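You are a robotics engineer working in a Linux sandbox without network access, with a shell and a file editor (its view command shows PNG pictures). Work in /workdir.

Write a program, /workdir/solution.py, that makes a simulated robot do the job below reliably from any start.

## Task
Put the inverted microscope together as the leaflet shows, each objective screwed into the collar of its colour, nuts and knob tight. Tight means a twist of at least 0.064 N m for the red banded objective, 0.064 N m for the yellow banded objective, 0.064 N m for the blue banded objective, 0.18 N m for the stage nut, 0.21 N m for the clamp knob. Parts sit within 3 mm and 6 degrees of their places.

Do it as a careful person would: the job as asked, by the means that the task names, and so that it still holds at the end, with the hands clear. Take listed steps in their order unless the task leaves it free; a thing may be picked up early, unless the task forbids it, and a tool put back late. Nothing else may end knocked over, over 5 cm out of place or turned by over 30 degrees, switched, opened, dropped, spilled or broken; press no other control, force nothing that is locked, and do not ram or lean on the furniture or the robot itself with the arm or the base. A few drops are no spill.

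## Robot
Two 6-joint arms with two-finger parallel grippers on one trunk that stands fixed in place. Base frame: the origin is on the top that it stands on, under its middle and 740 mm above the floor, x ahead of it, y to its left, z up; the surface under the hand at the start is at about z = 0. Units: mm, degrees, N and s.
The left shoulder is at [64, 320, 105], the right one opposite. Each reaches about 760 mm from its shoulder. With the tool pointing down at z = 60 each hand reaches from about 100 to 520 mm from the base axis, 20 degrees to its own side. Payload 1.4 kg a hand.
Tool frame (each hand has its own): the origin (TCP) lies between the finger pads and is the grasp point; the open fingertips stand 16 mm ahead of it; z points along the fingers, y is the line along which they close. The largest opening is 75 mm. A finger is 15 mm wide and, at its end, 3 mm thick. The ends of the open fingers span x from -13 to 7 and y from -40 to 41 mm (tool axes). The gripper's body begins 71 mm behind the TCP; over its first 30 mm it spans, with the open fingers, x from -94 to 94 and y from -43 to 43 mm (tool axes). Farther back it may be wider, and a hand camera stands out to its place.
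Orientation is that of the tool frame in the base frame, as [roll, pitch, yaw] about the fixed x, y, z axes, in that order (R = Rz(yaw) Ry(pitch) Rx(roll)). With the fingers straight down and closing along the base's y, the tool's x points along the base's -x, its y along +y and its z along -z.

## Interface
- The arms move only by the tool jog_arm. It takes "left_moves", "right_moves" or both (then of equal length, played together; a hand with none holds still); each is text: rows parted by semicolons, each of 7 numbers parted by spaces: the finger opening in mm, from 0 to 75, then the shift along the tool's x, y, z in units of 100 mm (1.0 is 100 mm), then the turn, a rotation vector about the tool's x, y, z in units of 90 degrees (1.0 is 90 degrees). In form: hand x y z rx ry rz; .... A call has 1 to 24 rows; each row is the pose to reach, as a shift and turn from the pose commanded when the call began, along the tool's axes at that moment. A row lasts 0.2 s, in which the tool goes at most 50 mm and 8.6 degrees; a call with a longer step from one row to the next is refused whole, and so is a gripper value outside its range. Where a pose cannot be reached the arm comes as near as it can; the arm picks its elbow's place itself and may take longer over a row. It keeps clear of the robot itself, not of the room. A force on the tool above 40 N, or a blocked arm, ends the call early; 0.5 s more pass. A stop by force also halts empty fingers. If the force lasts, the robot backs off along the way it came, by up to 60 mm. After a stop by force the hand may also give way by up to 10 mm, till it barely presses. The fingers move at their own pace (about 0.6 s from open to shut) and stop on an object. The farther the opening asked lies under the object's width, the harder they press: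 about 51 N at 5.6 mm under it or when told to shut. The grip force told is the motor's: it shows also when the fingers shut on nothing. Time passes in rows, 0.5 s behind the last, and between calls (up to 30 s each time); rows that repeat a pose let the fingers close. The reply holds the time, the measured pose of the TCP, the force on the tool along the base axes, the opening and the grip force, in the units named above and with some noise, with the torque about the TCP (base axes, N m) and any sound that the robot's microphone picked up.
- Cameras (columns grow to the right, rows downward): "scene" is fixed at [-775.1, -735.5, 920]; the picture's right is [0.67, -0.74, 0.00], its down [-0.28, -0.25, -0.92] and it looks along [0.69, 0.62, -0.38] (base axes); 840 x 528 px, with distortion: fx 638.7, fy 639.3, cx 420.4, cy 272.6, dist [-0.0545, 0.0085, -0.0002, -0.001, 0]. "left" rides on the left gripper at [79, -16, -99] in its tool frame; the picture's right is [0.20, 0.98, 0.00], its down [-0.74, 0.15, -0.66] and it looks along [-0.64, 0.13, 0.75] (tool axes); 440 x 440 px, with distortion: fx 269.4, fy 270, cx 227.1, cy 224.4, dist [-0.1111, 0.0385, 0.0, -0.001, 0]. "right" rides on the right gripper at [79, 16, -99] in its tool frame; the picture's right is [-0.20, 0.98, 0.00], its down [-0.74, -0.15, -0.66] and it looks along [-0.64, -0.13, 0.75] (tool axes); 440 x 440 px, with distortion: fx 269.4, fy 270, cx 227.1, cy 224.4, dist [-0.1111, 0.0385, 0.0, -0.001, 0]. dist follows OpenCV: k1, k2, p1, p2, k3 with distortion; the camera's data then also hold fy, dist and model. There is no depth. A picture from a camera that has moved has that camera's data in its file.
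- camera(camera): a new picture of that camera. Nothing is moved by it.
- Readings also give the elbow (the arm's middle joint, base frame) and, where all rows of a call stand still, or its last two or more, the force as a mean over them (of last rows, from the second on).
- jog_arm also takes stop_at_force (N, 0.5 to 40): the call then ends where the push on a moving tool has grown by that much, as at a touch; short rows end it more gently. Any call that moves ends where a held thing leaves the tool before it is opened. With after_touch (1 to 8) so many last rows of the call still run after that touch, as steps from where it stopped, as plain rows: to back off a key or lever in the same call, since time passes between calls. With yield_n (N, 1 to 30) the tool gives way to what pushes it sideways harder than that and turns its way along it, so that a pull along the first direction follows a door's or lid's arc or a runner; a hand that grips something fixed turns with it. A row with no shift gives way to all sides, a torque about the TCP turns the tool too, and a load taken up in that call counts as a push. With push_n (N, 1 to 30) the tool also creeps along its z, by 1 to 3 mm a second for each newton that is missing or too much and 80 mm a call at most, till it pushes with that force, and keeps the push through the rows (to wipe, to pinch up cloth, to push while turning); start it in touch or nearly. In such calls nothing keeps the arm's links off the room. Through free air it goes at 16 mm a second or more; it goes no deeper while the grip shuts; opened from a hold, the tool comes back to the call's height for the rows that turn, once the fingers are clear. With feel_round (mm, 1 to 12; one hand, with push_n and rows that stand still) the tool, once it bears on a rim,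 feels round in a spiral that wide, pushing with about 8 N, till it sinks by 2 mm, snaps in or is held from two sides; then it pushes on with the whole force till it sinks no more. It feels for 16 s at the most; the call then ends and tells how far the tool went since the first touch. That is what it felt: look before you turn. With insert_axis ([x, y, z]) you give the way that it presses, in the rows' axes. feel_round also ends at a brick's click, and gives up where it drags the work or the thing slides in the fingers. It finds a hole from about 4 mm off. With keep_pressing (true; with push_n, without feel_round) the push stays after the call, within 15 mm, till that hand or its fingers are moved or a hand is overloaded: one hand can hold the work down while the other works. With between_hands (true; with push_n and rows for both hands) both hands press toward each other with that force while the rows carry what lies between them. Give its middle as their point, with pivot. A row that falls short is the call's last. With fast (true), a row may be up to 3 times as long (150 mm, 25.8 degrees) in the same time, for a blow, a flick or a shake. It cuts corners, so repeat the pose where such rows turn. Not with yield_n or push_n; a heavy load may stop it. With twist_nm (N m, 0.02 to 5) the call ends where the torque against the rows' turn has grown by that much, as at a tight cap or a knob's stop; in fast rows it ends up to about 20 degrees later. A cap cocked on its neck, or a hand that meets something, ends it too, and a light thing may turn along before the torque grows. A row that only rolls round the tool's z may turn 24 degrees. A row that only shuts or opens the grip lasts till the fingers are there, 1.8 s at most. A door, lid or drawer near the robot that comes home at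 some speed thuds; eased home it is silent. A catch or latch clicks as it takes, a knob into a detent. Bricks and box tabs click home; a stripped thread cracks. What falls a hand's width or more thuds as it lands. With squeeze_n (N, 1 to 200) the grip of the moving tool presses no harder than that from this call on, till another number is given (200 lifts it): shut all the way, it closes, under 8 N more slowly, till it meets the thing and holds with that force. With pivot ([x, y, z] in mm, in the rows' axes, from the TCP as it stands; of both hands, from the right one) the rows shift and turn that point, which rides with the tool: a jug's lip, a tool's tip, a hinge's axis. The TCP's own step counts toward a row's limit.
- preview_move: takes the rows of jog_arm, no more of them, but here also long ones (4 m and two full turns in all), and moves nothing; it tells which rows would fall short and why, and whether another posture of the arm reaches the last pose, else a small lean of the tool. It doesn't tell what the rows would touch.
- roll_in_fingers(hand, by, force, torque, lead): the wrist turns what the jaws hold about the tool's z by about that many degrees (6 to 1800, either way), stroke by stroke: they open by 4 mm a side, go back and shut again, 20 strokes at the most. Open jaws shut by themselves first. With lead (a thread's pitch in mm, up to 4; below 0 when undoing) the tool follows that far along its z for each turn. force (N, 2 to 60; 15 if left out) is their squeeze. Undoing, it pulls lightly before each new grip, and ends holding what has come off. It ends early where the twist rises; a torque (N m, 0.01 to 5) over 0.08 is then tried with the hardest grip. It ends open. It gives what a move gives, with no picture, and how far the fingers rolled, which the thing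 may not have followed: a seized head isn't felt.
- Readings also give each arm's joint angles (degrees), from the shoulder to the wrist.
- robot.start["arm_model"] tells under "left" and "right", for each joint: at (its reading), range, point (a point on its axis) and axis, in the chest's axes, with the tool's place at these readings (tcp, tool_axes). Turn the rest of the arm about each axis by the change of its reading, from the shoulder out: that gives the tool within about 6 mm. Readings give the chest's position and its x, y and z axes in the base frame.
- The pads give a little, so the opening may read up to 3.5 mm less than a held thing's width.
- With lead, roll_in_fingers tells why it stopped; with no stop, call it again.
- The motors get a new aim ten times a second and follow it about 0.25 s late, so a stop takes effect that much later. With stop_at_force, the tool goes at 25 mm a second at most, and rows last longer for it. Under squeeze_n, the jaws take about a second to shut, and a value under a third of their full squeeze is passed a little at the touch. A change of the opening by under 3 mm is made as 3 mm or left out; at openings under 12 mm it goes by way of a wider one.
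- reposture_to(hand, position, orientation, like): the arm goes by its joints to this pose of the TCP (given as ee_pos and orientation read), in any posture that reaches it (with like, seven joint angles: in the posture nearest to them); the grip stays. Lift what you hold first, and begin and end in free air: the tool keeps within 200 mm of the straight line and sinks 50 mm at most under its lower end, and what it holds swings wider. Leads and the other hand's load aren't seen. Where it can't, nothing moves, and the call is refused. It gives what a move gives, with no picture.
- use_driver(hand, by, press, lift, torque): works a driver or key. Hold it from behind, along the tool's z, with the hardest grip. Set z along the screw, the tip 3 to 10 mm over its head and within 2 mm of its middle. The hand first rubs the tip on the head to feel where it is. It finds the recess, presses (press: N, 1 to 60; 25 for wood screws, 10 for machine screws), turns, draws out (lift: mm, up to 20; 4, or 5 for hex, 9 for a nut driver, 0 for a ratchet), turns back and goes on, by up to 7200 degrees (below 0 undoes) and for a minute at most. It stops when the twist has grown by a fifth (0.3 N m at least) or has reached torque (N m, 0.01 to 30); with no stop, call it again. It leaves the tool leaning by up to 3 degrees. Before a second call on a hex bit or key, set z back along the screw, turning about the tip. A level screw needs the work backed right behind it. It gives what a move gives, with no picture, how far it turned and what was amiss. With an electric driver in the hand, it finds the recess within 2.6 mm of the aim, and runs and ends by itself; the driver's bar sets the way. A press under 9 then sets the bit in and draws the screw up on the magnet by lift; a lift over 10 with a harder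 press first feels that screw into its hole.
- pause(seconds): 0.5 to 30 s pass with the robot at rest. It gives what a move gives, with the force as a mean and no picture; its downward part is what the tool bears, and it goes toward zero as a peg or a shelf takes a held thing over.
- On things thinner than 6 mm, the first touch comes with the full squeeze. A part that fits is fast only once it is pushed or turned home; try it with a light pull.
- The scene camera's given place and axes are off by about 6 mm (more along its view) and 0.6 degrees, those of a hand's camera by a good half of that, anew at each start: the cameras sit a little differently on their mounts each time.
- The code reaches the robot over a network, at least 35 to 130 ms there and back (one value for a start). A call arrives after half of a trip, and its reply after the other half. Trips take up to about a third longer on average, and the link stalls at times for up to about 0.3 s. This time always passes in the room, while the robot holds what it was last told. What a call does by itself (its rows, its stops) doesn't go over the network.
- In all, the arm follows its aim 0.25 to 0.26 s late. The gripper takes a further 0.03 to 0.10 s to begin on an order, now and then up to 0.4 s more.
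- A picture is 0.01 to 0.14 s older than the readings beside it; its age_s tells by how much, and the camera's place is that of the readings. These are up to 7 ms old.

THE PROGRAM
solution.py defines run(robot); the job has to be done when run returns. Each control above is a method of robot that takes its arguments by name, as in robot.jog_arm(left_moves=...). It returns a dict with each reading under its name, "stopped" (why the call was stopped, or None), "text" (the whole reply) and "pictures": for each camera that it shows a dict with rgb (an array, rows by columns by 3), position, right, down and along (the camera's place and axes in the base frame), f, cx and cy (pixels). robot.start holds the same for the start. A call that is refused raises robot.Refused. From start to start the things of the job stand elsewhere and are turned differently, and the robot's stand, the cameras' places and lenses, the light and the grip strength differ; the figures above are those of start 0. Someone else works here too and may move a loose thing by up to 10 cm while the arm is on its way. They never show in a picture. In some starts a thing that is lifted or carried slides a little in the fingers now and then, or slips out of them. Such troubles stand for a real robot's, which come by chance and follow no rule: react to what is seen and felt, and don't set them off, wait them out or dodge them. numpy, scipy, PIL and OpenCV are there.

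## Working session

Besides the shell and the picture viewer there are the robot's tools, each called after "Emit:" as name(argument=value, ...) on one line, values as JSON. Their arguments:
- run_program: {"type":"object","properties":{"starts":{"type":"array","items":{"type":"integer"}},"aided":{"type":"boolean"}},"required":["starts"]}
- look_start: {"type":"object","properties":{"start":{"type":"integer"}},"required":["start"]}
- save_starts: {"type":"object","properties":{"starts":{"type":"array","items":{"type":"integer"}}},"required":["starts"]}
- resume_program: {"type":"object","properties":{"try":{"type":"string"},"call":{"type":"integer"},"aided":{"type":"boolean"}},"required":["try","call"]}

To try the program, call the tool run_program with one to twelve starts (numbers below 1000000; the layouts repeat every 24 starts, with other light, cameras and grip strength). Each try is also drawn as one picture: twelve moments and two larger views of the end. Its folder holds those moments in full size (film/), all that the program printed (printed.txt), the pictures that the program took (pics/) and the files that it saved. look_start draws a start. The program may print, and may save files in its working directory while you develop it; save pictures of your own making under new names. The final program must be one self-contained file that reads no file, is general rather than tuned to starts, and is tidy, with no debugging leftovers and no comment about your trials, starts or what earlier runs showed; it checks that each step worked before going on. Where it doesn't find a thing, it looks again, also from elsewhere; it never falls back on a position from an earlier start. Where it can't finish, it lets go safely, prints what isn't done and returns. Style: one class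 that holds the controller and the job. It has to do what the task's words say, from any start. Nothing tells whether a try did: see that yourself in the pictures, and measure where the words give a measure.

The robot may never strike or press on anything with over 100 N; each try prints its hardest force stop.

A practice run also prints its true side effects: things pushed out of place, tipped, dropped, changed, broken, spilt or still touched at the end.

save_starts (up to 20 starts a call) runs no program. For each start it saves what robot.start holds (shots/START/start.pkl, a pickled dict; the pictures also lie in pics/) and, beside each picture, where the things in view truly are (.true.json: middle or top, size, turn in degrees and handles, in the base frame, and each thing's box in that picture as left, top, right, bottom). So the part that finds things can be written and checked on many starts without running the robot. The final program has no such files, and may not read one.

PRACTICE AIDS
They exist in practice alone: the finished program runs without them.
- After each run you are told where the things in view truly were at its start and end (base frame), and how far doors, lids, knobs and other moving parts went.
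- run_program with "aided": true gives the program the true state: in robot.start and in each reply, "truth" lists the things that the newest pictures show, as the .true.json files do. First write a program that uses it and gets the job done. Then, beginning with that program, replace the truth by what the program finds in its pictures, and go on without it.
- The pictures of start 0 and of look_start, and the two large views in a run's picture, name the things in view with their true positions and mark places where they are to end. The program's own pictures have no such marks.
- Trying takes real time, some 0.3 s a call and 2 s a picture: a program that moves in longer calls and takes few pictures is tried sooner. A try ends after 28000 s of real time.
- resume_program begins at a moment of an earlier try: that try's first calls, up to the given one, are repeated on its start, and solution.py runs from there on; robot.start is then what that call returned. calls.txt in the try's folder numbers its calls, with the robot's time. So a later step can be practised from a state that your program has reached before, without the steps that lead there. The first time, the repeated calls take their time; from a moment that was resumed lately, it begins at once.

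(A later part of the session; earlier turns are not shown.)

Emit:
run_program(starts=[72,73,79,80,81,82,84,62,63,64,65,66])

```text
start 72: the program ran to its end; ended at 1718 s after 833 calls; force stops 0; side effects: none; picture: runs/051_start72/film.png
truly, at the start (base frame, mm): microscope stand middle [330.0, 290.0, 66.0], turned -82.0 degrees; nosepiece middle [195.0, 531.0, 13.0], turned -90.0 degrees; stage plate middle [195.0, 22.0, 5.0], turned -100.0 degrees; dish ring middle [379.0, 525.0, 9.0], turned -89.0 degrees; culture dish middle [370.0, -114.0, 7.0], turned -116.0 degrees; lamp pillar middle [320.0, -25.0, 91.0], turned -54.0 degrees; lamp arm middle [468.0, -80.0, 11.0], turned -101.0 degrees; condenser middle [492.0, 531.0, 24.0], turned -72.0 degrees; light filter middle [197.0, -142.0, 7.0], turned -65.0 degrees; lamp housing middle [477.0, 617.0, 25.0], turned -86.0 degrees; eyepiece middle [267.0, 634.0, 27.0], turned -112.0 degrees; eyecup middle [380.0, 619.0, 10.0], turned -108.0 degrees; eyepiece middle [536.0, 681.0, 27.0], turned -124.0 degrees; eyecup middle [424.0, 692.0, 10.0], turned -65.0 degrees; red banded objective middle [107.0, 511.0, 17.0], turned -103.0 degrees; yellow banded objective middle [216.0, 670.0, 20.0], turned -78.0 degrees
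truly, at the end (base frame, mm): microscope stand middle [330.0, 290.0, 66.0], turned -82.0 degrees; nosepiece middle [335.0, 253.0, 65.0], turned -85.0 degrees; stage plate middle [332.0, 281.0, 115.0], turned -82.0 degrees; dish ring middle [332.0, 281.0, 122.0], turned -118.0 degrees; culture dish middle [333.0, 281.0, 132.0], turned -97.0 degrees; lamp arm middle [338.0, 230.0, 206.0], turned -83.0 degrees; condenser middle [332.0, 282.0, 198.0], turned -87.0 degrees; lamp housing middle [333.0, 282.0, 235.0], turned -125.0 degrees; eyepiece middle [345.0, 426.0, 126.0], turned -120.0 degrees; eyecup middle [343.0, 437.0, 150.0], turned -115.0 degrees; eyepiece middle [281.0, 417.0, 126.0], turned -108.0 degrees; eyecup middle [279.0, 429.0, 150.0], turned -60.0 degrees; blue banded objective middle [312.0, 237.0, 83.0], turned -154.0 degrees; stage nut middle [279.0, 206.0, 127.0], turned -80.0 degrees; stage nut middle [384.0, 356.0, 127.0], turned -56.0 degrees; tube cap middle [272.0, -679.0, 227.0], turned -22.0 degrees
real time 3530 cpu 242

start 73: the program ran to its end; ended at 2510 s after 917 calls; force stops 0; side effects: none; picture: runs/051_start73/film.png
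truly, at the start (base frame, mm): microscope stand middle [336.0, 305.0, 66.0], turned -79.0 degrees; nosepiece middle [139.0, 532.0, 13.0], turned -116.0 degrees; stage plate middle [223.0, 2.0, 5.0], turned -76.0 degrees; dish ring middle [330.0, 556.0, 9.0], turned -88.0 degrees; culture dish middle [313.0, -176.0, 7.0], turned -77.0 degrees; lamp arm middle [450.0, -73.0, 11.0], turned -84.0 degrees; condenser middle [445.0, 525.0, 24.0], turned -90.0 degrees; light filter middle [93.0, -78.0, 7.0], turned -92.0 degrees; lamp housing middle [447.0, 596.0, 25.0], turned -104.0 degrees; eyepiece middle [234.0, 592.0, 27.0], turned -98.0 degrees; eyecup middle [303.0, 633.0, 10.0], turned -117.0 degrees; eyepiece middle [535.0, 581.0, 27.0], turned -86.0 degrees; eyecup middle [386.0, 727.0, 10.0], turned -119.0 degrees; red banded objective middle [250.0, 499.0, 17.0], turned -114.0 degrees; yellow banded objective middle [150.0, 633.0, 20.0], turned -118.0 degrees; blue banded objective middle [195.0, 697.0, 23.0], turned -91.0 degrees
truly, at the end (base frame, mm): microscope stand middle [335.0, 305.0, 66.0], turned -79.0 degrees; nosepiece middle [343.0, 269.0, 65.0], turned -81.0 degrees; stage plate middle [337.0, 296.0, 115.0], turned -79.0 degrees; dish ring middle [337.0, 295.0, 122.0], turned -121.0 degrees; culture dish middle [336.0, 295.0, 132.0], turned -16.0 degrees; lamp pillar middle [359.0, 187.0, 141.0], turned -79.0 degrees; lamp arm middle [347.0, 246.0, 206.0], turned -79.0 degrees; lamp housing middle [338.0, 298.0, 235.0], turned -138.0 degrees; eyepiece middle [341.0, 442.0, 126.0], turned -92.0 degrees; eyecup middle [303.0, 633.0, 10.0], turned -117.0 degrees; eyepiece middle [565.0, 519.0, 16.0], turned -119.0 degrees; eyecup middle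 [386.0, 727.0, 10.0], turned -119.0 degrees; stage nut middle [289.0, 218.0, 127.0], turned -95.0 degrees; stage nut middle [385.0, 375.0, 127.0], turned -89.0 degrees; clamp knob middle [359.0, 187.0, 225.0], turned 169.0 degrees; tube cap middle [311.0, -675.0, 227.0], turned 25.0 degrees
real time 4533 cpu 988

start 79: the program ran to its end; ended at 1776 s after 850 calls; force stops 0; side effects: none; picture: runs/051_start79/film.png
truly, at the start (base frame, mm): microscope stand middle [252.0, 293.0, 66.0], turned -83.0 degrees; nosepiece middle [233.0, 533.0, 13.0], turned -69.0 degrees; stage plate middle [229.0, 3.0, 5.0], turned -90.0 degrees; dish ring middle [366.0, 531.0, 9.0], turned -75.0 degrees; culture dish middle [291.0, -140.0, 7.0], turned -119.0 degrees; lamp pillar middle [385.0, -33.0, 91.0], turned -81.0 degrees; lamp arm middle [470.0, -64.0, 11.0], turned -99.0 degrees; condenser middle [422.0, 436.0, 24.0], turned -73.0 degrees; light filter middle [160.0, -150.0, 7.0], turned -78.0 degrees; lamp housing middle [482.0, 572.0, 25.0], turned -97.0 degrees; eyepiece middle [260.0, 627.0, 27.0], turned -89.0 degrees; eyecup middle [319.0, 645.0, 10.0], turned -74.0 degrees; eyepiece middle [556.0, 631.0, 27.0], turned -98.0 degrees; eyecup middle [317.0, 713.0, 10.0], turned -75.0 degrees; red banded objective middle [144.0, 502.0, 17.0], turned -92.0 degrees; yellow banded objective middle [141.0, 566.0, 20.0], turned -58.0 degrees
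truly, at the end (base frame, mm): microscope stand middle [252.0, 293.0, 66.0], turned -83.0 degrees; nosepiece middle [256.0, 257.0, 65.0], turned -85.0 degrees; stage plate middle [253.0, 284.0, 115.0], turned -83.0 degrees; dish ring middle [254.0, 285.0, 122.0], turned -99.0 degrees; culture dish middle [253.0, 284.0, 132.0], turned -65.0 degrees; lamp pillar middle [266.0, 174.0, 141.0], turned -83.0 degrees; lamp arm middle [259.0, 234.0, 206.0], turned -83.0 degrees; condenser middle [253.0, 286.0, 198.0], turned -51.0 degrees; lamp housing middle [254.0, 286.0, 235.0], turned -136.0 degrees; eyepiece middle [267.0, 429.0, 126.0], turned -102.0 degrees; eyecup middle [266.0, 441.0, 150.0], turned -68.0 degrees; eyepiece middle [204.0, 421.0, 126.0], turned -67.0 degrees; eyecup middle [202.0, 433.0, 150.0], turned -66.0 degrees; red banded objective middle [254.0, 285.0, 77.0], turned 125.0 degrees; yellow banded objective middle [281.0, 245.0, 80.0], turned -144.0 degrees; blue banded objective middle [233.0, 241.0, 83.0], turned 169.0 degrees
real time 3746 cpu 262

start 80: the program ran to its end; ended at 1726 s after 848 calls; force stops 0; side effects: none; picture: runs/051_start80/film.png
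truly, at the start (base frame, mm): microscope stand middle [297.0, 300.0, 66.0], turned -113.0 degrees; nosepiece middle [202.0, 541.0, 13.0], turned -91.0 degrees; stage plate middle [222.0, -8.0, 5.0], turned -97.0 degrees; dish ring middle [366.0, 530.0, 9.0], turned -89.0 degrees; culture dish middle [332.0, -176.0, 7.0], turned -72.0 degrees; lamp pillar middle [342.0, -39.0, 91.0], turned -83.0 degrees; lamp arm middle [422.0, -104.0, 11.0], turned -100.0 degrees; condenser middle [509.0, 469.0, 24.0], turned -77.0 degrees; light filter middle [160.0, -156.0, 7.0], turned -66.0 degrees; lamp housing middle [509.0, 579.0, 25.0], turned -122.0 degrees; eyepiece middle [288.0, 580.0, 27.0], turned -54.0 degrees; eyecup middle [375.0, 631.0, 10.0], turned -91.0 degrees; eyepiece middle [512.0, 699.0, 27.0], turned -77.0 degrees; eyecup middle [382.0, 692.0, 10.0], turned -86.0 degrees; red banded objective middle [222.0, 616.0, 17.0], turned -65.0 degrees; yellow banded objective middle [223.0, 679.0, 20.0], turned -52.0 degrees
truly, at the end (base frame, mm): microscope stand middle [297.0, 300.0, 66.0], turned -113.0 degrees; nosepiece middle [283.0, 266.0, 65.0], turned -115.0 degrees; stage plate middle [295.0, 292.0, 115.0], turned -113.0 degrees; dish ring middle [295.0, 293.0, 122.0], turned -98.0 degrees; culture dish middle [296.0, 293.0, 132.0], turned -15.0 degrees; lamp pillar middle [251.0, 189.0, 141.0], turned -113.0 degrees; lamp arm middle [274.0, 244.0, 206.0], turned -113.0 degrees; condenser middle [295.0, 292.0, 198.0], turned -68.0 degrees; lamp housing middle [294.0, 293.0, 235.0], turned -136.0 degrees; eyepiece middle [319.0, 435.0, 126.0], turned -47.0 degrees; eyecup middle [383.0, 421.0, 150.0], turned -112.0 degrees; eyepiece middle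 [379.0, 410.0, 126.0], turned -97.0 degrees; eyecup middle [324.0, 446.0, 150.0], turned -89.0 degrees; blue banded objective middle [255.0, 264.0, 83.0], turned -148.0 degrees; stage nut middle [211.0, 254.0, 127.0], turned -97.0 degrees; clamp knob middle [251.0, 189.0, 225.0], turned -165.0 degrees
real time 3456 cpu 234

start 81: the program ran to its end; ended at 2682 s after 1107 calls; force stops 0; side effects: none; picture: runs/051_start81/film.png
truly, at the start (base frame, mm): microscope stand middle [265.0, 272.0, 66.0], turned -95.0 degrees; nosepiece middle [212.0, 536.0, 13.0], turned -74.0 degrees; stage plate middle [287.0, -4.0, 5.0], turned -95.0 degrees; dish ring middle [369.0, 525.0, 9.0], turned -78.0 degrees; culture dish middle [332.0, -128.0, 7.0], turned -69.0 degrees; lamp pillar middle [340.0, -182.0, 91.0], turned -84.0 degrees; lamp arm middle [467.0, -80.0, 11.0], turned -73.0 degrees; condenser middle [449.0, 513.0, 24.0], turned -92.0 degrees; light filter middle [172.0, -84.0, 7.0], turned -91.0 degrees; lamp housing middle [456.0, 584.0, 25.0], turned -109.0 degrees; eyepiece middle [296.0, 640.0, 27.0], turned -101.0 degrees; eyecup middle [384.0, 627.0, 10.0], turned -101.0 degrees; eyepiece middle [547.0, 612.0, 27.0], turned -92.0 degrees; eyecup middle [411.0, 698.0, 10.0], turned -99.0 degrees; red banded objective middle [111.0, 593.0, 17.0], turned -58.0 degrees; yellow banded objective middle [246.0, 686.0, 20.0], turned -127.0 degrees
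truly, at the end (base frame, mm): microscope stand middle [265.0, 272.0, 66.0], turned -95.0 degrees; nosepiece middle [262.0, 236.0, 65.0], turned -97.0 degrees; stage plate middle [265.0, 263.0, 115.0], turned -95.0 degrees; dish ring middle [265.0, 263.0, 122.0], turned -108.0 degrees; culture dish middle [266.0, 263.0, 132.0], turned -4.0 degrees; lamp pillar middle [254.0, 152.0, 141.0], turned -95.0 degrees; lamp arm middle [260.0, 212.0, 206.0], turned -95.0 degrees; condenser middle [265.0, 264.0, 198.0], turned -110.0 degrees; lamp housing middle [265.0, 264.0, 235.0], turned -154.0 degrees; eyepiece middle [308.0, 402.0, 126.0], turned -108.0 degrees; eyecup middle [384.0, 627.0, 10.0], turned -101.0 degrees; eyepiece middle [485.0, 380.0, 15.0], turned 9.0 degrees; eyecup middle [411.0, 698.0, 10.0], turned -99.0 degrees; yellow banded objective middle [284.0, 219.0, 80.0], turned 154.0 degrees; blue banded objective middle [236.0, 225.0, 83.0], turned -143.0 degrees; stage nut middle [196.0, 202.0, 127.0], turned 176.0 degrees
real time 4735 cpu 759

start 82: the program ran to its end; ended at 1778 s after 862 calls; force stops 0; side effects: none; picture: runs/051_start82/film.png
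truly, at the start (base frame, mm): microscope stand middle [328.0, 309.0, 66.0], turned -81.0 degrees; stage plate middle [174.0, 12.0, 5.0], turned -87.0 degrees; dish ring middle [350.0, 552.0, 9.0], turned -97.0 degrees; culture dish middle [395.0, -49.0, 7.0], turned -67.0 degrees; lamp pillar middle [313.0, -35.0, 91.0], turned -92.0 degrees; lamp arm middle [565.0, -34.0, 11.0], turned -119.0 degrees; condenser middle [435.0, 533.0, 24.0], turned -92.0 degrees; light filter middle [203.0, -105.0, 7.0], turned -88.0 degrees; lamp housing middle [505.0, 564.0, 25.0], turned -106.0 degrees; eyepiece middle [245.0, 659.0, 27.0], turned -109.0 degrees; eyecup middle [407.0, 627.0, 10.0], turned -89.0 degrees; eyepiece middle [471.0, 652.0, 27.0], turned -55.0 degrees; red banded objective middle [113.0, 524.0, 17.0], turned -67.0 degrees; yellow banded objective middle [177.0, 678.0, 20.0], turned -61.0 degrees; blue banded objective middle [134.0, 584.0, 23.0], turned -64.0 degrees; stage nut middle [338.0, 84.0, 7.0], turned -95.0 degrees
truly, at the end (base frame, mm): microscope stand middle [328.0, 309.0, 66.0], turned -81.0 degrees; nosepiece middle [334.0, 273.0, 65.0], turned -83.0 degrees; stage plate middle [330.0, 302.0, 115.0], turned -81.0 degrees; dish ring middle [330.0, 301.0, 122.0], turned -135.0 degrees; culture dish middle [330.0, 301.0, 132.0], turned 17.0 degrees; lamp pillar middle [348.0, 190.0, 141.0], turned -81.0 degrees; lamp arm middle [338.0, 250.0, 206.0], turned -81.0 degrees; condenser middle [330.0, 302.0, 198.0], turned -105.0 degrees; lamp housing middle [331.0, 302.0, 235.0], turned -139.0 degrees; eyepiece middle [276.0, 435.0, 126.0], turned -120.0 degrees; eyecup middle [337.0, 457.0, 150.0], turned -62.0 degrees; eyepiece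 middle [339.0, 446.0, 126.0], turned -35.0 degrees; eyecup middle [274.0, 447.0, 150.0], turned -116.0 degrees; yellow banded objective middle [360.0, 263.0, 80.0], turned -131.0 degrees; blue banded objective middle [312.0, 257.0, 83.0], turned -136.0 degrees; stage nut middle [380.0, 378.0, 127.0], turned -69.0 degrees
real time 3500 cpu 230

start 84: the program ran to its end; ended at 1616 s after 770 calls; force stops 0; side effects: none; picture: runs/051_start84/film.png
truly, at the start (base frame, mm): microscope stand middle [282.0, 298.0, 66.0], turned -81.0 degrees; nosepiece middle [258.0, 532.0, 13.0], turned -89.0 degrees; stage plate middle [235.0, 22.0, 5.0], turned -102.0 degrees; dish ring middle [358.0, 506.0, 9.0], turned -86.0 degrees; culture dish middle [350.0, -174.0, 7.0], turned -92.0 degrees; lamp pillar middle [372.0, -61.0, 91.0], turned -75.0 degrees; lamp arm middle [442.0, -53.0, 11.0], turned -92.0 degrees; condenser middle [434.0, 474.0, 24.0], turned -95.0 degrees; light filter middle [172.0, -172.0, 7.0], turned -78.0 degrees; lamp housing middle [488.0, 575.0, 25.0], turned -75.0 degrees; eyepiece middle [322.0, 626.0, 27.0], turned -82.0 degrees; eyecup middle [411.0, 577.0, 10.0], turned -81.0 degrees; eyepiece middle [498.0, 703.0, 27.0], turned -86.0 degrees; eyecup middle [419.0, 732.0, 10.0], turned -96.0 degrees; red banded objective middle [227.0, 614.0, 17.0], turned -94.0 degrees; yellow banded objective middle [225.0, 670.0, 20.0], turned -84.0 degrees
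truly, at the end (base frame, mm): microscope stand middle [282.0, 298.0, 66.0], turned -81.0 degrees; nosepiece middle [288.0, 262.0, 65.0], turned -83.0 degrees; stage plate middle [283.0, 290.0, 115.0], turned -81.0 degrees; dish ring middle [283.0, 290.0, 122.0], turned -92.0 degrees; culture dish middle [284.0, 289.0, 132.0], turned -40.0 degrees; lamp pillar middle [301.0, 179.0, 141.0], turned -81.0 degrees; lamp arm middle [292.0, 239.0, 206.0], turned -81.0 degrees; condenser middle [284.0, 290.0, 198.0], turned -89.0 degrees; lamp housing middle [284.0, 291.0, 235.0], turned -123.0 degrees; eyepiece middle [229.0, 424.0, 126.0], turned -65.0 degrees; eyecup middle [290.0, 446.0, 150.0], turned -55.0 degrees; eyepiece middle [292.0, 434.0, 126.0], turned -77.0 degrees; eyecup middle [227.0, 436.0, 150.0], turned -83.0 degrees; stage nut middle [334.0, 366.0, 127.0], turned -101.0 degrees; stage nut middle [233.0, 213.0, 127.0], turned -88.0 degrees; clamp knob middle [301.0, 179.0, 225.0], turned -179.0 degrees
real time 3260 cpu 210

start 62: the program ran to its end; ended at 1717 s after 786 calls; force stops 0; side effects: none; picture: runs/051_start62/film.png
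truly, at the start (base frame, mm): microscope stand middle [307.0, 280.0, 66.0], turned -88.0 degrees; nosepiece middle [139.0, 410.0, 13.0], turned -76.0 degrees; stage plate middle [289.0, 24.0, 5.0], turned -93.0 degrees; dish ring middle [333.0, 530.0, 9.0], turned -117.0 degrees; culture dish middle [271.0, -177.0, 7.0], turned -108.0 degrees; lamp pillar middle [342.0, -154.0, 91.0], turned -69.0 degrees; lamp arm middle [460.0, -93.0, 11.0], turned -105.0 degrees; condenser middle [445.0, 460.0, 24.0], turned -85.0 degrees; light filter middle [178.0, -119.0, 7.0], turned -95.0 degrees; lamp housing middle [541.0, 598.0, 25.0], turned -113.0 degrees; eyepiece middle [434.0, 608.0, 27.0], turned -78.0 degrees; eyecup middle [342.0, 631.0, 10.0], turned -76.0 degrees; eyepiece middle [483.0, 702.0, 27.0], turned -95.0 degrees; eyecup middle [377.0, 724.0, 10.0], turned -95.0 degrees; red banded objective middle [168.0, 593.0, 17.0], turned -52.0 degrees; yellow banded objective middle [199.0, 532.0, 20.0], turned -102.0 degrees
truly, at the end (base frame, mm): microscope stand middle [307.0, 280.0, 66.0], turned -88.0 degrees; nosepiece middle [308.0, 244.0, 65.0], turned -91.0 degrees; stage plate middle [306.0, 273.0, 115.0], turned -88.0 degrees; dish ring middle [306.0, 272.0, 122.0], turned -160.0 degrees; culture dish middle [307.0, 272.0, 132.0], turned -63.0 degrees; lamp pillar middle [310.0, 160.0, 141.0], turned -88.0 degrees; lamp arm middle [309.0, 220.0, 206.0], turned -89.0 degrees; condenser middle [308.0, 273.0, 198.0], turned -66.0 degrees; lamp housing middle [308.0, 273.0, 235.0], turned -143.0 degrees; eyepiece middle [335.0, 414.0, 126.0], turned -73.0 degrees; eyecup middle [335.0, 426.0, 150.0], turned -62.0 degrees; eyepiece middle [271.0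, 412.0, 126.0], turned -70.0 degrees; eyecup middle [271.0, 424.0, 150.0], turned -85.0 degrees; yellow banded objective middle [332.0, 230.0, 80.0], turned -178.0 degrees; blue banded objective middle [283.0, 230.0, 83.0], turned -178.0 degrees; stage nut middle [367.0, 341.0, 127.0], turned -147.0 degrees
real time 3394 cpu 229

start 63: the program ran to its end; ended at 1860 s after 701 calls; force stops 0; side effects: none; picture: runs/051_start63/film.png
truly, at the start (base frame, mm): microscope stand middle [341.0, 306.0, 66.0], turned -86.0 degrees; nosepiece middle [150.0, 446.0, 13.0], turned -58.0 degrees; stage plate middle [197.0, 48.0, 5.0], turned -90.0 degrees; culture dish middle [227.0, -137.0, 7.0], turned -89.0 degrees; lamp pillar middle [309.0, -79.0, 91.0], turned -86.0 degrees; lamp arm middle [495.0, -61.0, 11.0], turned -108.0 degrees; condenser middle [431.0, 501.0, 24.0], turned -84.0 degrees; light filter middle [162.0, -168.0, 7.0], turned -87.0 degrees; lamp housing middle [516.0, 582.0, 25.0], turned -122.0 degrees; eyepiece middle [449.0, 637.0, 27.0], turned -94.0 degrees; eyecup middle [283.0, 515.0, 10.0], turned -71.0 degrees; eyepiece middle [544.0, 681.0, 27.0], turned -124.0 degrees; eyecup middle [276.0, 746.0, 10.0], turned -69.0 degrees; red banded objective middle [174.0, 617.0, 17.0], turned -118.0 degrees; yellow banded objective middle [261.0, 624.0, 20.0], turned -52.0 degrees; blue banded objective middle [130.0, 563.0, 23.0], turned -92.0 degrees
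truly, at the end (base frame, mm): microscope stand middle [341.0, 306.0, 66.0], turned -86.0 degrees; nosepiece middle [344.0, 269.0, 65.0], turned -88.0 degrees; stage plate middle [342.0, 297.0, 115.0], turned -85.0 degrees; dish ring middle [342.0, 296.0, 122.0], turned -45.0 degrees; culture dish middle [342.0, 296.0, 132.0], turned -23.0 degrees; lamp pillar middle [429.0, -58.0, 20.0], turned -175.0 degrees; lamp arm middle [502.0, -64.0, 11.0], turned -101.0 degrees; condenser middle [431.0, 501.0, 24.0], turned -84.0 degrees; lamp housing middle [516.0, 582.0, 25.0], turned -122.0 degrees; eyepiece middle [449.0, 637.0, 27.0], turned -94.0 degrees; eyecup middle [283.0, 515.0, 10.0], turned -71.0 degrees; eyepiece middle [544.0, 681.0, 27.0], turned -124.0 degrees; stage nut middle [399.0, 369.0, 127.0], turned -129.0 degrees; stage nut middle [285.0, 225.0, 127.0], turned -96.0 degrees; clamp knob middle [325.0, 630.0, 8.0], turned -70.0 degrees; tube cap middle [311.0, -675.0, 227.0], turned 25.0 degrees
real time 2892 cpu 473

start 64: the program ran to its end; ended at 1731 s after 842 calls; force stops 0; side effects: none; picture: runs/051_start64/film.png
truly, at the start (base frame, mm): microscope stand middle [302.0, 311.0, 66.0], turned -90.0 degrees; nosepiece middle [137.0, 475.0, 13.0], turned -89.0 degrees; stage plate middle [175.0, 61.0, 5.0], turned -94.0 degrees; dish ring middle [369.0, 530.0, 9.0], turned -81.0 degrees; culture dish middle [289.0, -86.0, 7.0], turned -118.0 degrees; lamp pillar middle [352.0, -116.0, 91.0], turned -60.0 degrees; lamp arm middle [424.0, -101.0, 11.0], turned -96.0 degrees; condenser middle [440.0, 470.0, 24.0], turned -94.0 degrees; light filter middle [205.0, -146.0, 7.0], turned -77.0 degrees; lamp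 housing middle [446.0, 599.0, 25.0], turned -78.0 degrees; eyepiece middle [234.0, 583.0, 27.0], turned -100.0 degrees; eyecup middle [351.0, 623.0, 10.0], turned -108.0 degrees; eyepiece middle [523.0, 597.0, 27.0], turned -120.0 degrees; eyecup middle [507.0, 666.0, 10.0], turned -88.0 degrees; red banded objective middle [186.0, 592.0, 17.0], turned -75.0 degrees; yellow banded objective middle [290.0, 545.0, 20.0], turned -54.0 degrees
truly, at the end (base frame, mm): microscope stand middle [302.0, 311.0, 66.0], turned -90.0 degrees; nosepiece middle [302.0, 274.0, 65.0], turned -92.0 degrees; stage plate middle [302.0, 302.0, 115.0], turned -89.0 degrees; dish ring middle [302.0, 302.0, 122.0], turned -92.0 degrees; culture dish middle [303.0, 303.0, 132.0], turned -63.0 degrees; lamp pillar middle [302.0, 190.0, 141.0], turned -90.0 degrees; lamp arm middle [303.0, 251.0, 206.0], turned -90.0 degrees; lamp housing middle [303.0, 304.0, 235.0], turned -109.0 degrees; eyepiece middle [269.0, 444.0, 126.0], turned -105.0 degrees; eyecup middle [333.0, 456.0, 150.0], turned -102.0 degrees; eyepiece middle [333.0, 444.0, 126.0], turned -102.0 degrees; eyecup middle [269.0, 455.0, 150.0], turned -66.0 degrees; stage nut middle [240.0, 235.0, 127.0], turned -94.0 degrees; clamp knob middle [302.0, 191.0, 225.0], turned 166.0 degrees; tube cap middle [311.0, -675.0, 227.0], turned 25.0 degrees; tube cap middle [272.0, -679.0, 227.0], turned -22.0 degrees
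real time 3488 cpu 235

start 65: the program ran to its end; ended at 1739 s after 830 calls; force stops 0; side effects: none; picture: runs/051_start65/film.png
truly, at the start (base frame, mm): microscope stand middle [249.0, 286.0, 66.0], turned -85.0 degrees; nosepiece middle [221.0, 546.0, 13.0], turned -75.0 degrees; stage plate middle [159.0, -11.0, 5.0], turned -92.0 degrees; dish ring middle [332.0, 516.0, 9.0], turned -102.0 degrees; culture dish middle [242.0, -173.0, 7.0], turned -127.0 degrees; lamp pillar middle [369.0, -135.0, 91.0], turned -64.0 degrees; lamp arm middle [502.0, -58.0, 11.0], turned -72.0 degrees; condenser middle [450.0, 462.0, 24.0], turned -89.0 degrees; light filter middle [294.0, -71.0, 7.0], turned -118.0 degrees; lamp housing middle [496.0, 547.0, 25.0], turned -84.0 degrees; eyepiece middle [427.0, 535.0, 27.0], turned -91.0 degrees; eyecup middle [419.0, 599.0, 10.0], turned -73.0 degrees; eyepiece middle [514.0, 611.0, 27.0], turned -113.0 degrees; eyecup middle [355.0, 710.0, 10.0], turned -111.0 degrees; red banded objective middle [103.0, 595.0, 17.0], turned -76.0 degrees; yellow banded objective middle [273.0, 684.0, 20.0], turned -79.0 degrees
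truly, at the end (base frame, mm): microscope stand middle [249.0, 286.0, 66.0], turned -85.0 degrees; nosepiece middle [253.0, 249.0, 65.0], turned -87.0 degrees; stage plate middle [250.0, 277.0, 115.0], turned -85.0 degrees; dish ring middle [250.0, 276.0, 122.0], turned -123.0 degrees; culture dish middle [251.0, 276.0, 132.0], turned -62.0 degrees; lamp pillar middle [260.0, 166.0, 141.0], turned -85.0 degrees; lamp arm middle [255.0, 226.0, 206.0], turned -85.0 degrees; lamp housing middle [251.0, 278.0, 235.0], turned -123.0 degrees; eyepiece middle [206.0, 415.0, 126.0], turned -59.0 degrees; eyecup middle [205.0, 427.0, 150.0], turned -49.0 degrees; eyepiece middle [269.0, 421.0, 126.0], turned -123.0 degrees; eyecup middle [268.0, 433.0, 150.0], turned -102.0 degrees; stage nut middle [306.0, 350.0, 127.0], turned 31.0 degrees; clamp knob middle [260.0, 166.0, 225.0], turned 157.0 degrees; tube cap middle [311.0, -675.0, 227.0], turned 25.0 degrees; tube cap middle [272.0, -679.0, 227.0], turned -22.0 degrees
real time 3425 cpu 237

start 66: the program ran to its end; ended at 1696 s after 814 calls; force stops 0; side effects: none; picture: runs/051_start66/film.png
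truly, at the start (base frame, mm): microscope stand middle [321.0, 273.0, 66.0], turned -87.0 degrees; nosepiece middle [187.0, 527.0, 13.0], turned -83.0 degrees; stage plate middle [203.0, 2.0, 5.0], turned -81.0 degrees; dish ring middle [397.0, 500.0, 9.0], turned -90.0 degrees; culture dish middle [425.0, -148.0, 7.0], turned -122.0 degrees; lamp pillar middle [382.0, -45.0, 91.0], turned -77.0 degrees; lamp arm middle [522.0, -73.0, 11.0], turned -105.0 degrees; condenser middle [527.0, 503.0, 24.0], turned -64.0 degrees; light filter middle [82.0, -113.0, 7.0], turned -84.0 degrees; lamp housing middle [505.0, 606.0, 25.0], turned -85.0 degrees; eyepiece middle [326.0, 592.0, 27.0], turned -67.0 degrees; eyecup middle [385.0, 636.0, 10.0], turned -107.0 degrees; eyepiece middle [571.0, 667.0, 27.0], turned -70.0 degrees; eyecup middle [331.0, 731.0, 10.0], turned -96.0 degrees; red banded objective middle [176.0, 616.0, 17.0], turned -90.0 degrees; yellow banded objective middle [247.0, 701.0, 20.0], turned -113.0 degrees
truly, at the end (base frame, mm): microscope stand middle [321.0, 273.0, 66.0], turned -87.0 degrees; nosepiece middle [323.0, 237.0, 65.0], turned -89.0 degrees; stage plate middle [322.0, 264.0, 115.0], turned -87.0 degrees; dish ring middle [323.0, 264.0, 122.0], turned -117.0 degrees; culture dish middle [323.0, 265.0, 132.0], turned -106.0 degrees; lamp pillar middle [328.0, 153.0, 141.0], turned -87.0 degrees; lamp arm middle [325.0, 213.0, 206.0], turned -87.0 degrees; condenser middle [322.0, 265.0, 198.0], turned -87.0 degrees; lamp housing middle [323.0, 265.0, 235.0], turned -131.0 degrees; eyepiece middle [345.0, 408.0, 126.0], turned -85.0 degrees; eyecup middle [345.0, 419.0, 150.0], turned -109.0 degrees; eyepiece middle [282.0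, 404.0, 126.0], turned -45.0 degrees; eyecup middle [281.0, 417.0, 152.0], turned -92.0 degrees; red banded objective middle [323.0, 265.0, 77.0], turned 137.0 degrees; blue banded objective middle [299.0, 222.0, 83.0], turned 158.0 degrees; stage nut middle [380.0, 336.0, 127.0], turned -71.0 degrees
real time 3327 cpu 240
```

```bash
cd /workdir; ls runs | tail -30; for s in 73 81 63; do echo "=== $s"; grep -nE "CK |TROUBLE|FOUND|relay|Trouble|Not done" runs/051_start$s/log.txt | tail -40; done
```

```text
046_start22
046_start51
046_start54
047_start22
048_start22
049_start22
050_start44
050_start45
050_start46
050_start47
050_start59
050_start61
050_start70
050_start74
050_start75
050_start76
050_start77
050_start78
051_start62
051_start63
051_start64
051_start65
051_start66
051_start72
051_start73
051_start79
051_start80
051_start81
051_start82
051_start84
=== 73
590:[670 1454s] CK condenser brought
606:[686 1479s] CK condenser done
617:[698 1509s] CK light filter brought
629:[708 1524s] CK light filter done
639:[721 1549s] CK lamp housing brought
650:[732 1564s] CK lamp housing done
658:[742 1583s] CK TROUBLE a part slipped out of the fingers
659:Trouble: a part slipped out of the fingers.
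681:[770 1666s] CK eyepiece 1 brought
695:[783 1711s] CK eyepiece 1 done
746:[846 1947s] CK TROUBLE the eyepiece 2 cannot be found
747:Trouble: the eyepiece 2 cannot be found.
784:[888 2081s] FOUND eyepiece on its side 0.6 [584.29 507.25  -0.   129.3 ] ['eyepiece on its side 0.60']
785:[888 2081s] CK TROUBLE there is no grip for the eyepiece on its side
786:Trouble: there is no grip for the eyepiece on its side.
789:[892 2116s] CK TROUBLE there is no grip for the eyepiece on its side
790:Trouble: there is no grip for the eyepiece on its side.
791:[894 2148s] CK TROUBLE there is no grip for the eyepiece on its side
792:Trouble: there is no grip for the eyepiece on its side.
793:[896 2180s] CK TROUBLE there is no grip for the eyepiece on its side
794:Trouble: there is no grip for the eyepiece on its side.
795:[898 2213s] CK TROUBLE there is no grip for the eyepiece on its side
796:Trouble: there is no grip for the eyepiece on its side.
797:[900 2245s] CK TROUBLE there is no grip for the eyepiece on its side
798:Trouble: there is no grip for the eyepiece on its side.
799:[902 2278s] CK TROUBLE there is no grip for the eyepiece on its side
800:Trouble: there is no grip for the eyepiece on its side.
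801:[904 2310s] CK TROUBLE there is no grip for the eyepiece on its side
802:Trouble: there is no grip for the eyepiece on its side.
803:[906 2342s] CK TROUBLE there is no grip for the eyepiece on its side
804:Trouble: there is no grip for the eyepiece on its side.
805:[908 2375s] CK TROUBLE there is no grip for the eyepiece on its side
806:Trouble: there is no grip for the eyepiece on its side.
807:[910 2407s] CK TROUBLE there is no grip for the eyepiece on its side
808:Trouble: there is no grip for the eyepiece on its side.
809:[912 2440s] CK TROUBLE there is no grip for the eyepiece on its side
810:Trouble: there is no grip for the eyepiece on its side.
811:[914 2472s] CK TROUBLE there is no grip for the eyepiece on its side
812:Trouble: there is no grip for the eyepiece on its side.
814:Not done: eyepiece 2, eyecup 1, eyecup 2.
=== 81
834:[925 2068s] FOUND eyepiece on its side 0.58 [508.73 383.11  -0.02 -82.4 ] ['eyepiece on its side 0.58']
837:[927 2074s] relay eyepiece on its side [179.27 597.8    0.     0.     0.    57.09] inf 7.28
843:[932 2097s] CK TROUBLE the eyepiece on its side is not where it was
844:Trouble: the eyepiece on its side is not where it was.
847:[938 2106s] FOUND eyepiece on its side 0.64 [508.27 383.88  -0.01 -82.87] ['eyepiece on its side 0.64']
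853:[942 2120s] FOUND eyepiece on its side 0.57 [506.71 382.4    0.   -83.28] ['eyepiece on its side 0.57']
858:[947 2134s] relay eyepiece on its side [183.28 609.63   0.     0.     0.    47.16] inf 8.53
864:[952 2157s] CK TROUBLE the eyepiece on its side is not where it was
865:Trouble: the eyepiece on its side is not where it was.
868:[958 2166s] FOUND eyepiece on its side 0.64 [507.49 383.14  -0.01 -82.66] ['eyepiece on its side 0.64']
871:[960 2171s] relay eyepiece on its side [212.14 650.53   0.     0.     0.    60.2 ] inf 6.61
877:[965 2193s] CK TROUBLE the eyepiece on its side is not where it was
878:Trouble: the eyepiece on its side is not where it was.
881:[971 2202s] CK TROUBLE there is no free way for the arm
882:Trouble: there is no free way for the arm.
907:[1007 2376s] FOUND eyepiece on its side 0.59 [508.09 384.13  -0.01 -82.63] ['eyepiece on its side 0.59', 'eyepiece on its side 0.60']
908:[1007 2376s] relay eyepiece on its side [130.45 599.68   0.     0.     0.    77.8 ] inf 6.33
914:[1013 2404s] CK TROUBLE the eyepiece upside down is not where it was
915:Trouble: the eyepiece upside down is not where it was.
918:[1019 2420s] FOUND eyepiece on its side 0.6 [508.87 382.91  -0.02 -81.98] ['eyepiece on its side 0.60']
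927:[1029 2442s] relay eyepiece on its side [195.69 629.91   0.     0.     0.    50.23] inf 8.01
933:[1034 2468s] CK TROUBLE the eyepiece on its side is not where it was
934:Trouble: the eyepiece on its side is not where it was.
937:[1040 2478s] FOUND eyepiece on its side 0.6 [508.17 383.04  -0.04 -82.56] ['eyepiece on its side 0.60']
940:[1042 2484s] relay eyepiece on its side [156.4  611.43   0.     0.     0.    42.17] inf 9.68
946:[1047 2506s] CK TROUBLE the eyepiece on its side is not where it was
947:Trouble: the eyepiece on its side is not where it was.
952:[1055 2523s] FOUND eyepiece on its side 0.56 [508.13 383.28  -0.01 -83.1 ] ['eyepiece on its side 0.56']
957:[1061 2545s] relay eyepiece on its side [135.51 588.76   0.     0.     0.    66.35] inf 7.12
963:[1066 2569s] CK TROUBLE the eyepiece on its side is not where it was
964:Trouble: the eyepiece on its side is not where it was.
969:[1075 2588s] FOUND eyepiece on its side 0.62 [509.57 383.28  -0.01 -81.27] ['eyepiece on its side 0.62']
974:[1081 2604s] relay eyepiece on its side [162.22 594.07   0.     0.     0.    63.38] inf 6.8
980:[1086 2626s] CK TROUBLE the eyepiece on its side is not where it was
981:Trouble: the eyepiece on its side is not where it was.
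984:[1092 2636s] FOUND eyepiece on its side 0.57 [507.28 384.9   -0.03 -82.43] ['eyepiece on its side 0.57']
991:[1098 2650s] relay eyepiece on its side [136.66 636.07   0.     0.     0.    70.94] inf 6.6
997:[1102 2671s] CK TROUBLE the eyepiece on its side is not where it was
998:Trouble: the eyepiece on its side is not where it was.
1000:Not done: eyepiece 2, eyecup 1, eyecup 2.
=== 63
576:[588 1460s] FOUND lamp pillar on its edge 0.68 [ 313.81  167.36   50.   -177.17] ['lamp pillar 0.46', 'lamp pillar on its side 0.66', 'lamp pillar on its side 0.57', 'lamp pillar on its side 0.65', 'lamp pillar on its edge 0.52', 'lamp pillar on its edge 0.49', 'lamp pillar on its edge 0.68']
580:[590 1468s] FOUND lamp pillar on its side 0.64 [452.62 -76.8    0.   178.86] ['lamp pillar on its side 0.64', 'lamp pillar on its side 0.60', 'lamp pillar on its edge 0.53']
581:[590 1468s] relay lamp pillar on its side [253.4  -74.27   0.     0.     0.   -50.95] inf 7.51
587:[594 1488s] CK TROUBLE the lamp pillar on its edge is not where it was
588:Trouble: the lamp pillar on its edge is not where it was.
592:[601 1510s] FOUND lamp pillar on its edge 0.78 [279.3  154.6   50.     2.71] ['lamp pillar on its side 0.66', 'lamp pillar on its side 0.56', 'lamp pillar on its side 0.60', 'lamp pillar on its side 0.62', 'lamp pillar on its side 0.46', 'lamp pillar on its edge 0.74', 'lamp pillar on its edge 0.78']
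596:[603 1519s] FOUND lamp pillar on its side 0.75 [ 462.54  -73.74    0.02 -179.44] ['lamp pillar on its side 0.75', 'lamp pillar on its side 0.65', 'lamp pillar on its edge 0.52', 'lamp pillar on its edge 0.61']
599:[605 1533s] relay lamp pillar on its side [250.72 -59.17   0.     0.     0.   -69.48] inf 6.8
605:[609 1548s] CK TROUBLE the lamp pillar on its side is not where it was
606:Trouble: the lamp pillar on its side is not where it was.
610:[616 1564s] FOUND lamp pillar on its side 0.6 [462.42 -76.39   0.02 179.86] ['lamp pillar on its side 0.60', 'lamp pillar on its side 0.57', 'lamp pillar on its edge 0.45']
615:[620 1576s] relay lamp pillar on its side [248.83 -32.2    0.     0.     0.   -63.16] inf 6.25
621:[624 1590s] CK TROUBLE the lamp pillar on its side is not where it was
622:Trouble: the lamp pillar on its side is not where it was.
626:[630 1604s] FOUND lamp pillar on its side 0.69 [ 456.98  -70.28    0.   -177.15] ['lamp pillar on its side 0.69']
629:[632 1615s] relay lamp pillar on its side [311.48 -47.63   0.     0.     0.   -63.32] inf 6.98
635:[636 1631s] CK TROUBLE the lamp pillar on its side is not where it was
636:Trouble: the lamp pillar on its side is not where it was.
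640:[643 1647s] FOUND lamp pillar on its side 0.65 [452.16 -76.12  -0.   179.51] ['lamp pillar 0.49', 'lamp pillar on its side 0.65', 'lamp pillar on its side 0.56', 'lamp pillar on its edge 0.50', 'lamp pillar on its edge 0.47']
645:[647 1658s] relay lamp pillar on its side [275.79 -86.78   0.     0.     0.   -57.45] inf 6.5
651:[651 1673s] CK TROUBLE the lamp pillar on its side is not where it was
652:Trouble: the lamp pillar on its side is not where it was.
656:[657 1688s] FOUND lamp pillar on its side 0.58 [376.5  -76.02   0.     0.5 ] ['lamp pillar on its side 0.58', 'lamp pillar on its side 0.58']
660:[659 1701s] FOUND lamp pillar on its side 0.7 [ 463.69  -70.53    0.03 -177.74] ['lamp pillar on its side 0.70', 'lamp pillar on its side 0.66', 'lamp pillar on its side 0.46']
666:[663 1715s] FOUND lamp pillar on its side 0.61 [454.29 -74.58   0.02 180.  ] ['lamp pillar on its side 0.52', 'lamp pillar on its side 0.61', 'lamp pillar on its side 0.56']
670:[665 1724s] FOUND lamp pillar on its side 0.72 [ 463.12  -68.55    0.   -176.65] ['lamp pillar on its side 0.72']
671:[665 1724s] relay lamp pillar on its side [ 272.37 -100.4     0.      0.      0.    -69.62] inf 6.8
677:[669 1745s] CK TROUBLE the lamp pillar on its edge is not where it was
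678:Trouble: the lamp pillar on its edge is not where it was.
682:[676 1768s] FOUND lamp pillar on its edge 0.64 [ 348.03  158.08   50.   -177.84] ['lamp pillar 0.46', 'lamp pillar 0.48', 'lamp pillar 0.49', 'lamp pillar on its side 0.63', 'lamp pillar on its side 0.57', 'lamp pillar on its side 0.51', 'lamp pillar on its edge 0.64', 'lamp pillar on its edge 0.49']
686:[678 1778s] FOUND lamp pillar on its side 0.63 [ 458.39  -73.77    0.02 -178.88] ['lamp pillar 0.47', 'lamp pillar on its side 0.63', 'lamp pillar on its side 0.62', 'lamp pillar on its side 0.63', 'lamp pillar on its side 0.47', 'lamp pillar on its edge 0.52', 'lamp pillar on its edge 0.47', 'lamp pillar on its edge 0.59']
690:[680 1792s] FOUND lamp pillar on its side 0.67 [ 461.44  -69.96    0.02 -177.8 ] ['lamp pillar on its side 0.67']
694:[682 1800s] FOUND lamp pillar on its side 0.69 [377.98 -74.58   0.01   1.46] ['lamp pillar on its side 0.69', 'lamp pillar on its side 0.69', 'lamp pillar on its edge 0.46']
701:[686 1812s] CK TROUBLE the lamp pillar on its edge is not where it was
702:Trouble: the lamp pillar on its edge is not where it was.
705:[691 1825s] FOUND lamp pillar on its side 0.69 [ 454.06  -70.8     0.01 -178.06] ['lamp pillar on its side 0.60', 'lamp pillar on its side 0.69']
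708:[693 1836s] relay lamp pillar on its side [260.18 -28.29   0.     0.     0.   -58.63] inf 6.11
714:[697 1851s] CK TROUBLE the lamp pillar on its side is not where it was
715:Trouble: the lamp pillar on its side is not where it was.
717:Not done: lamp pillar, lamp arm, clamp knob, condenser, light filter, lamp housing, eyepiece 1, eyepiece 2, eyecup 1, eyecup 2.
```

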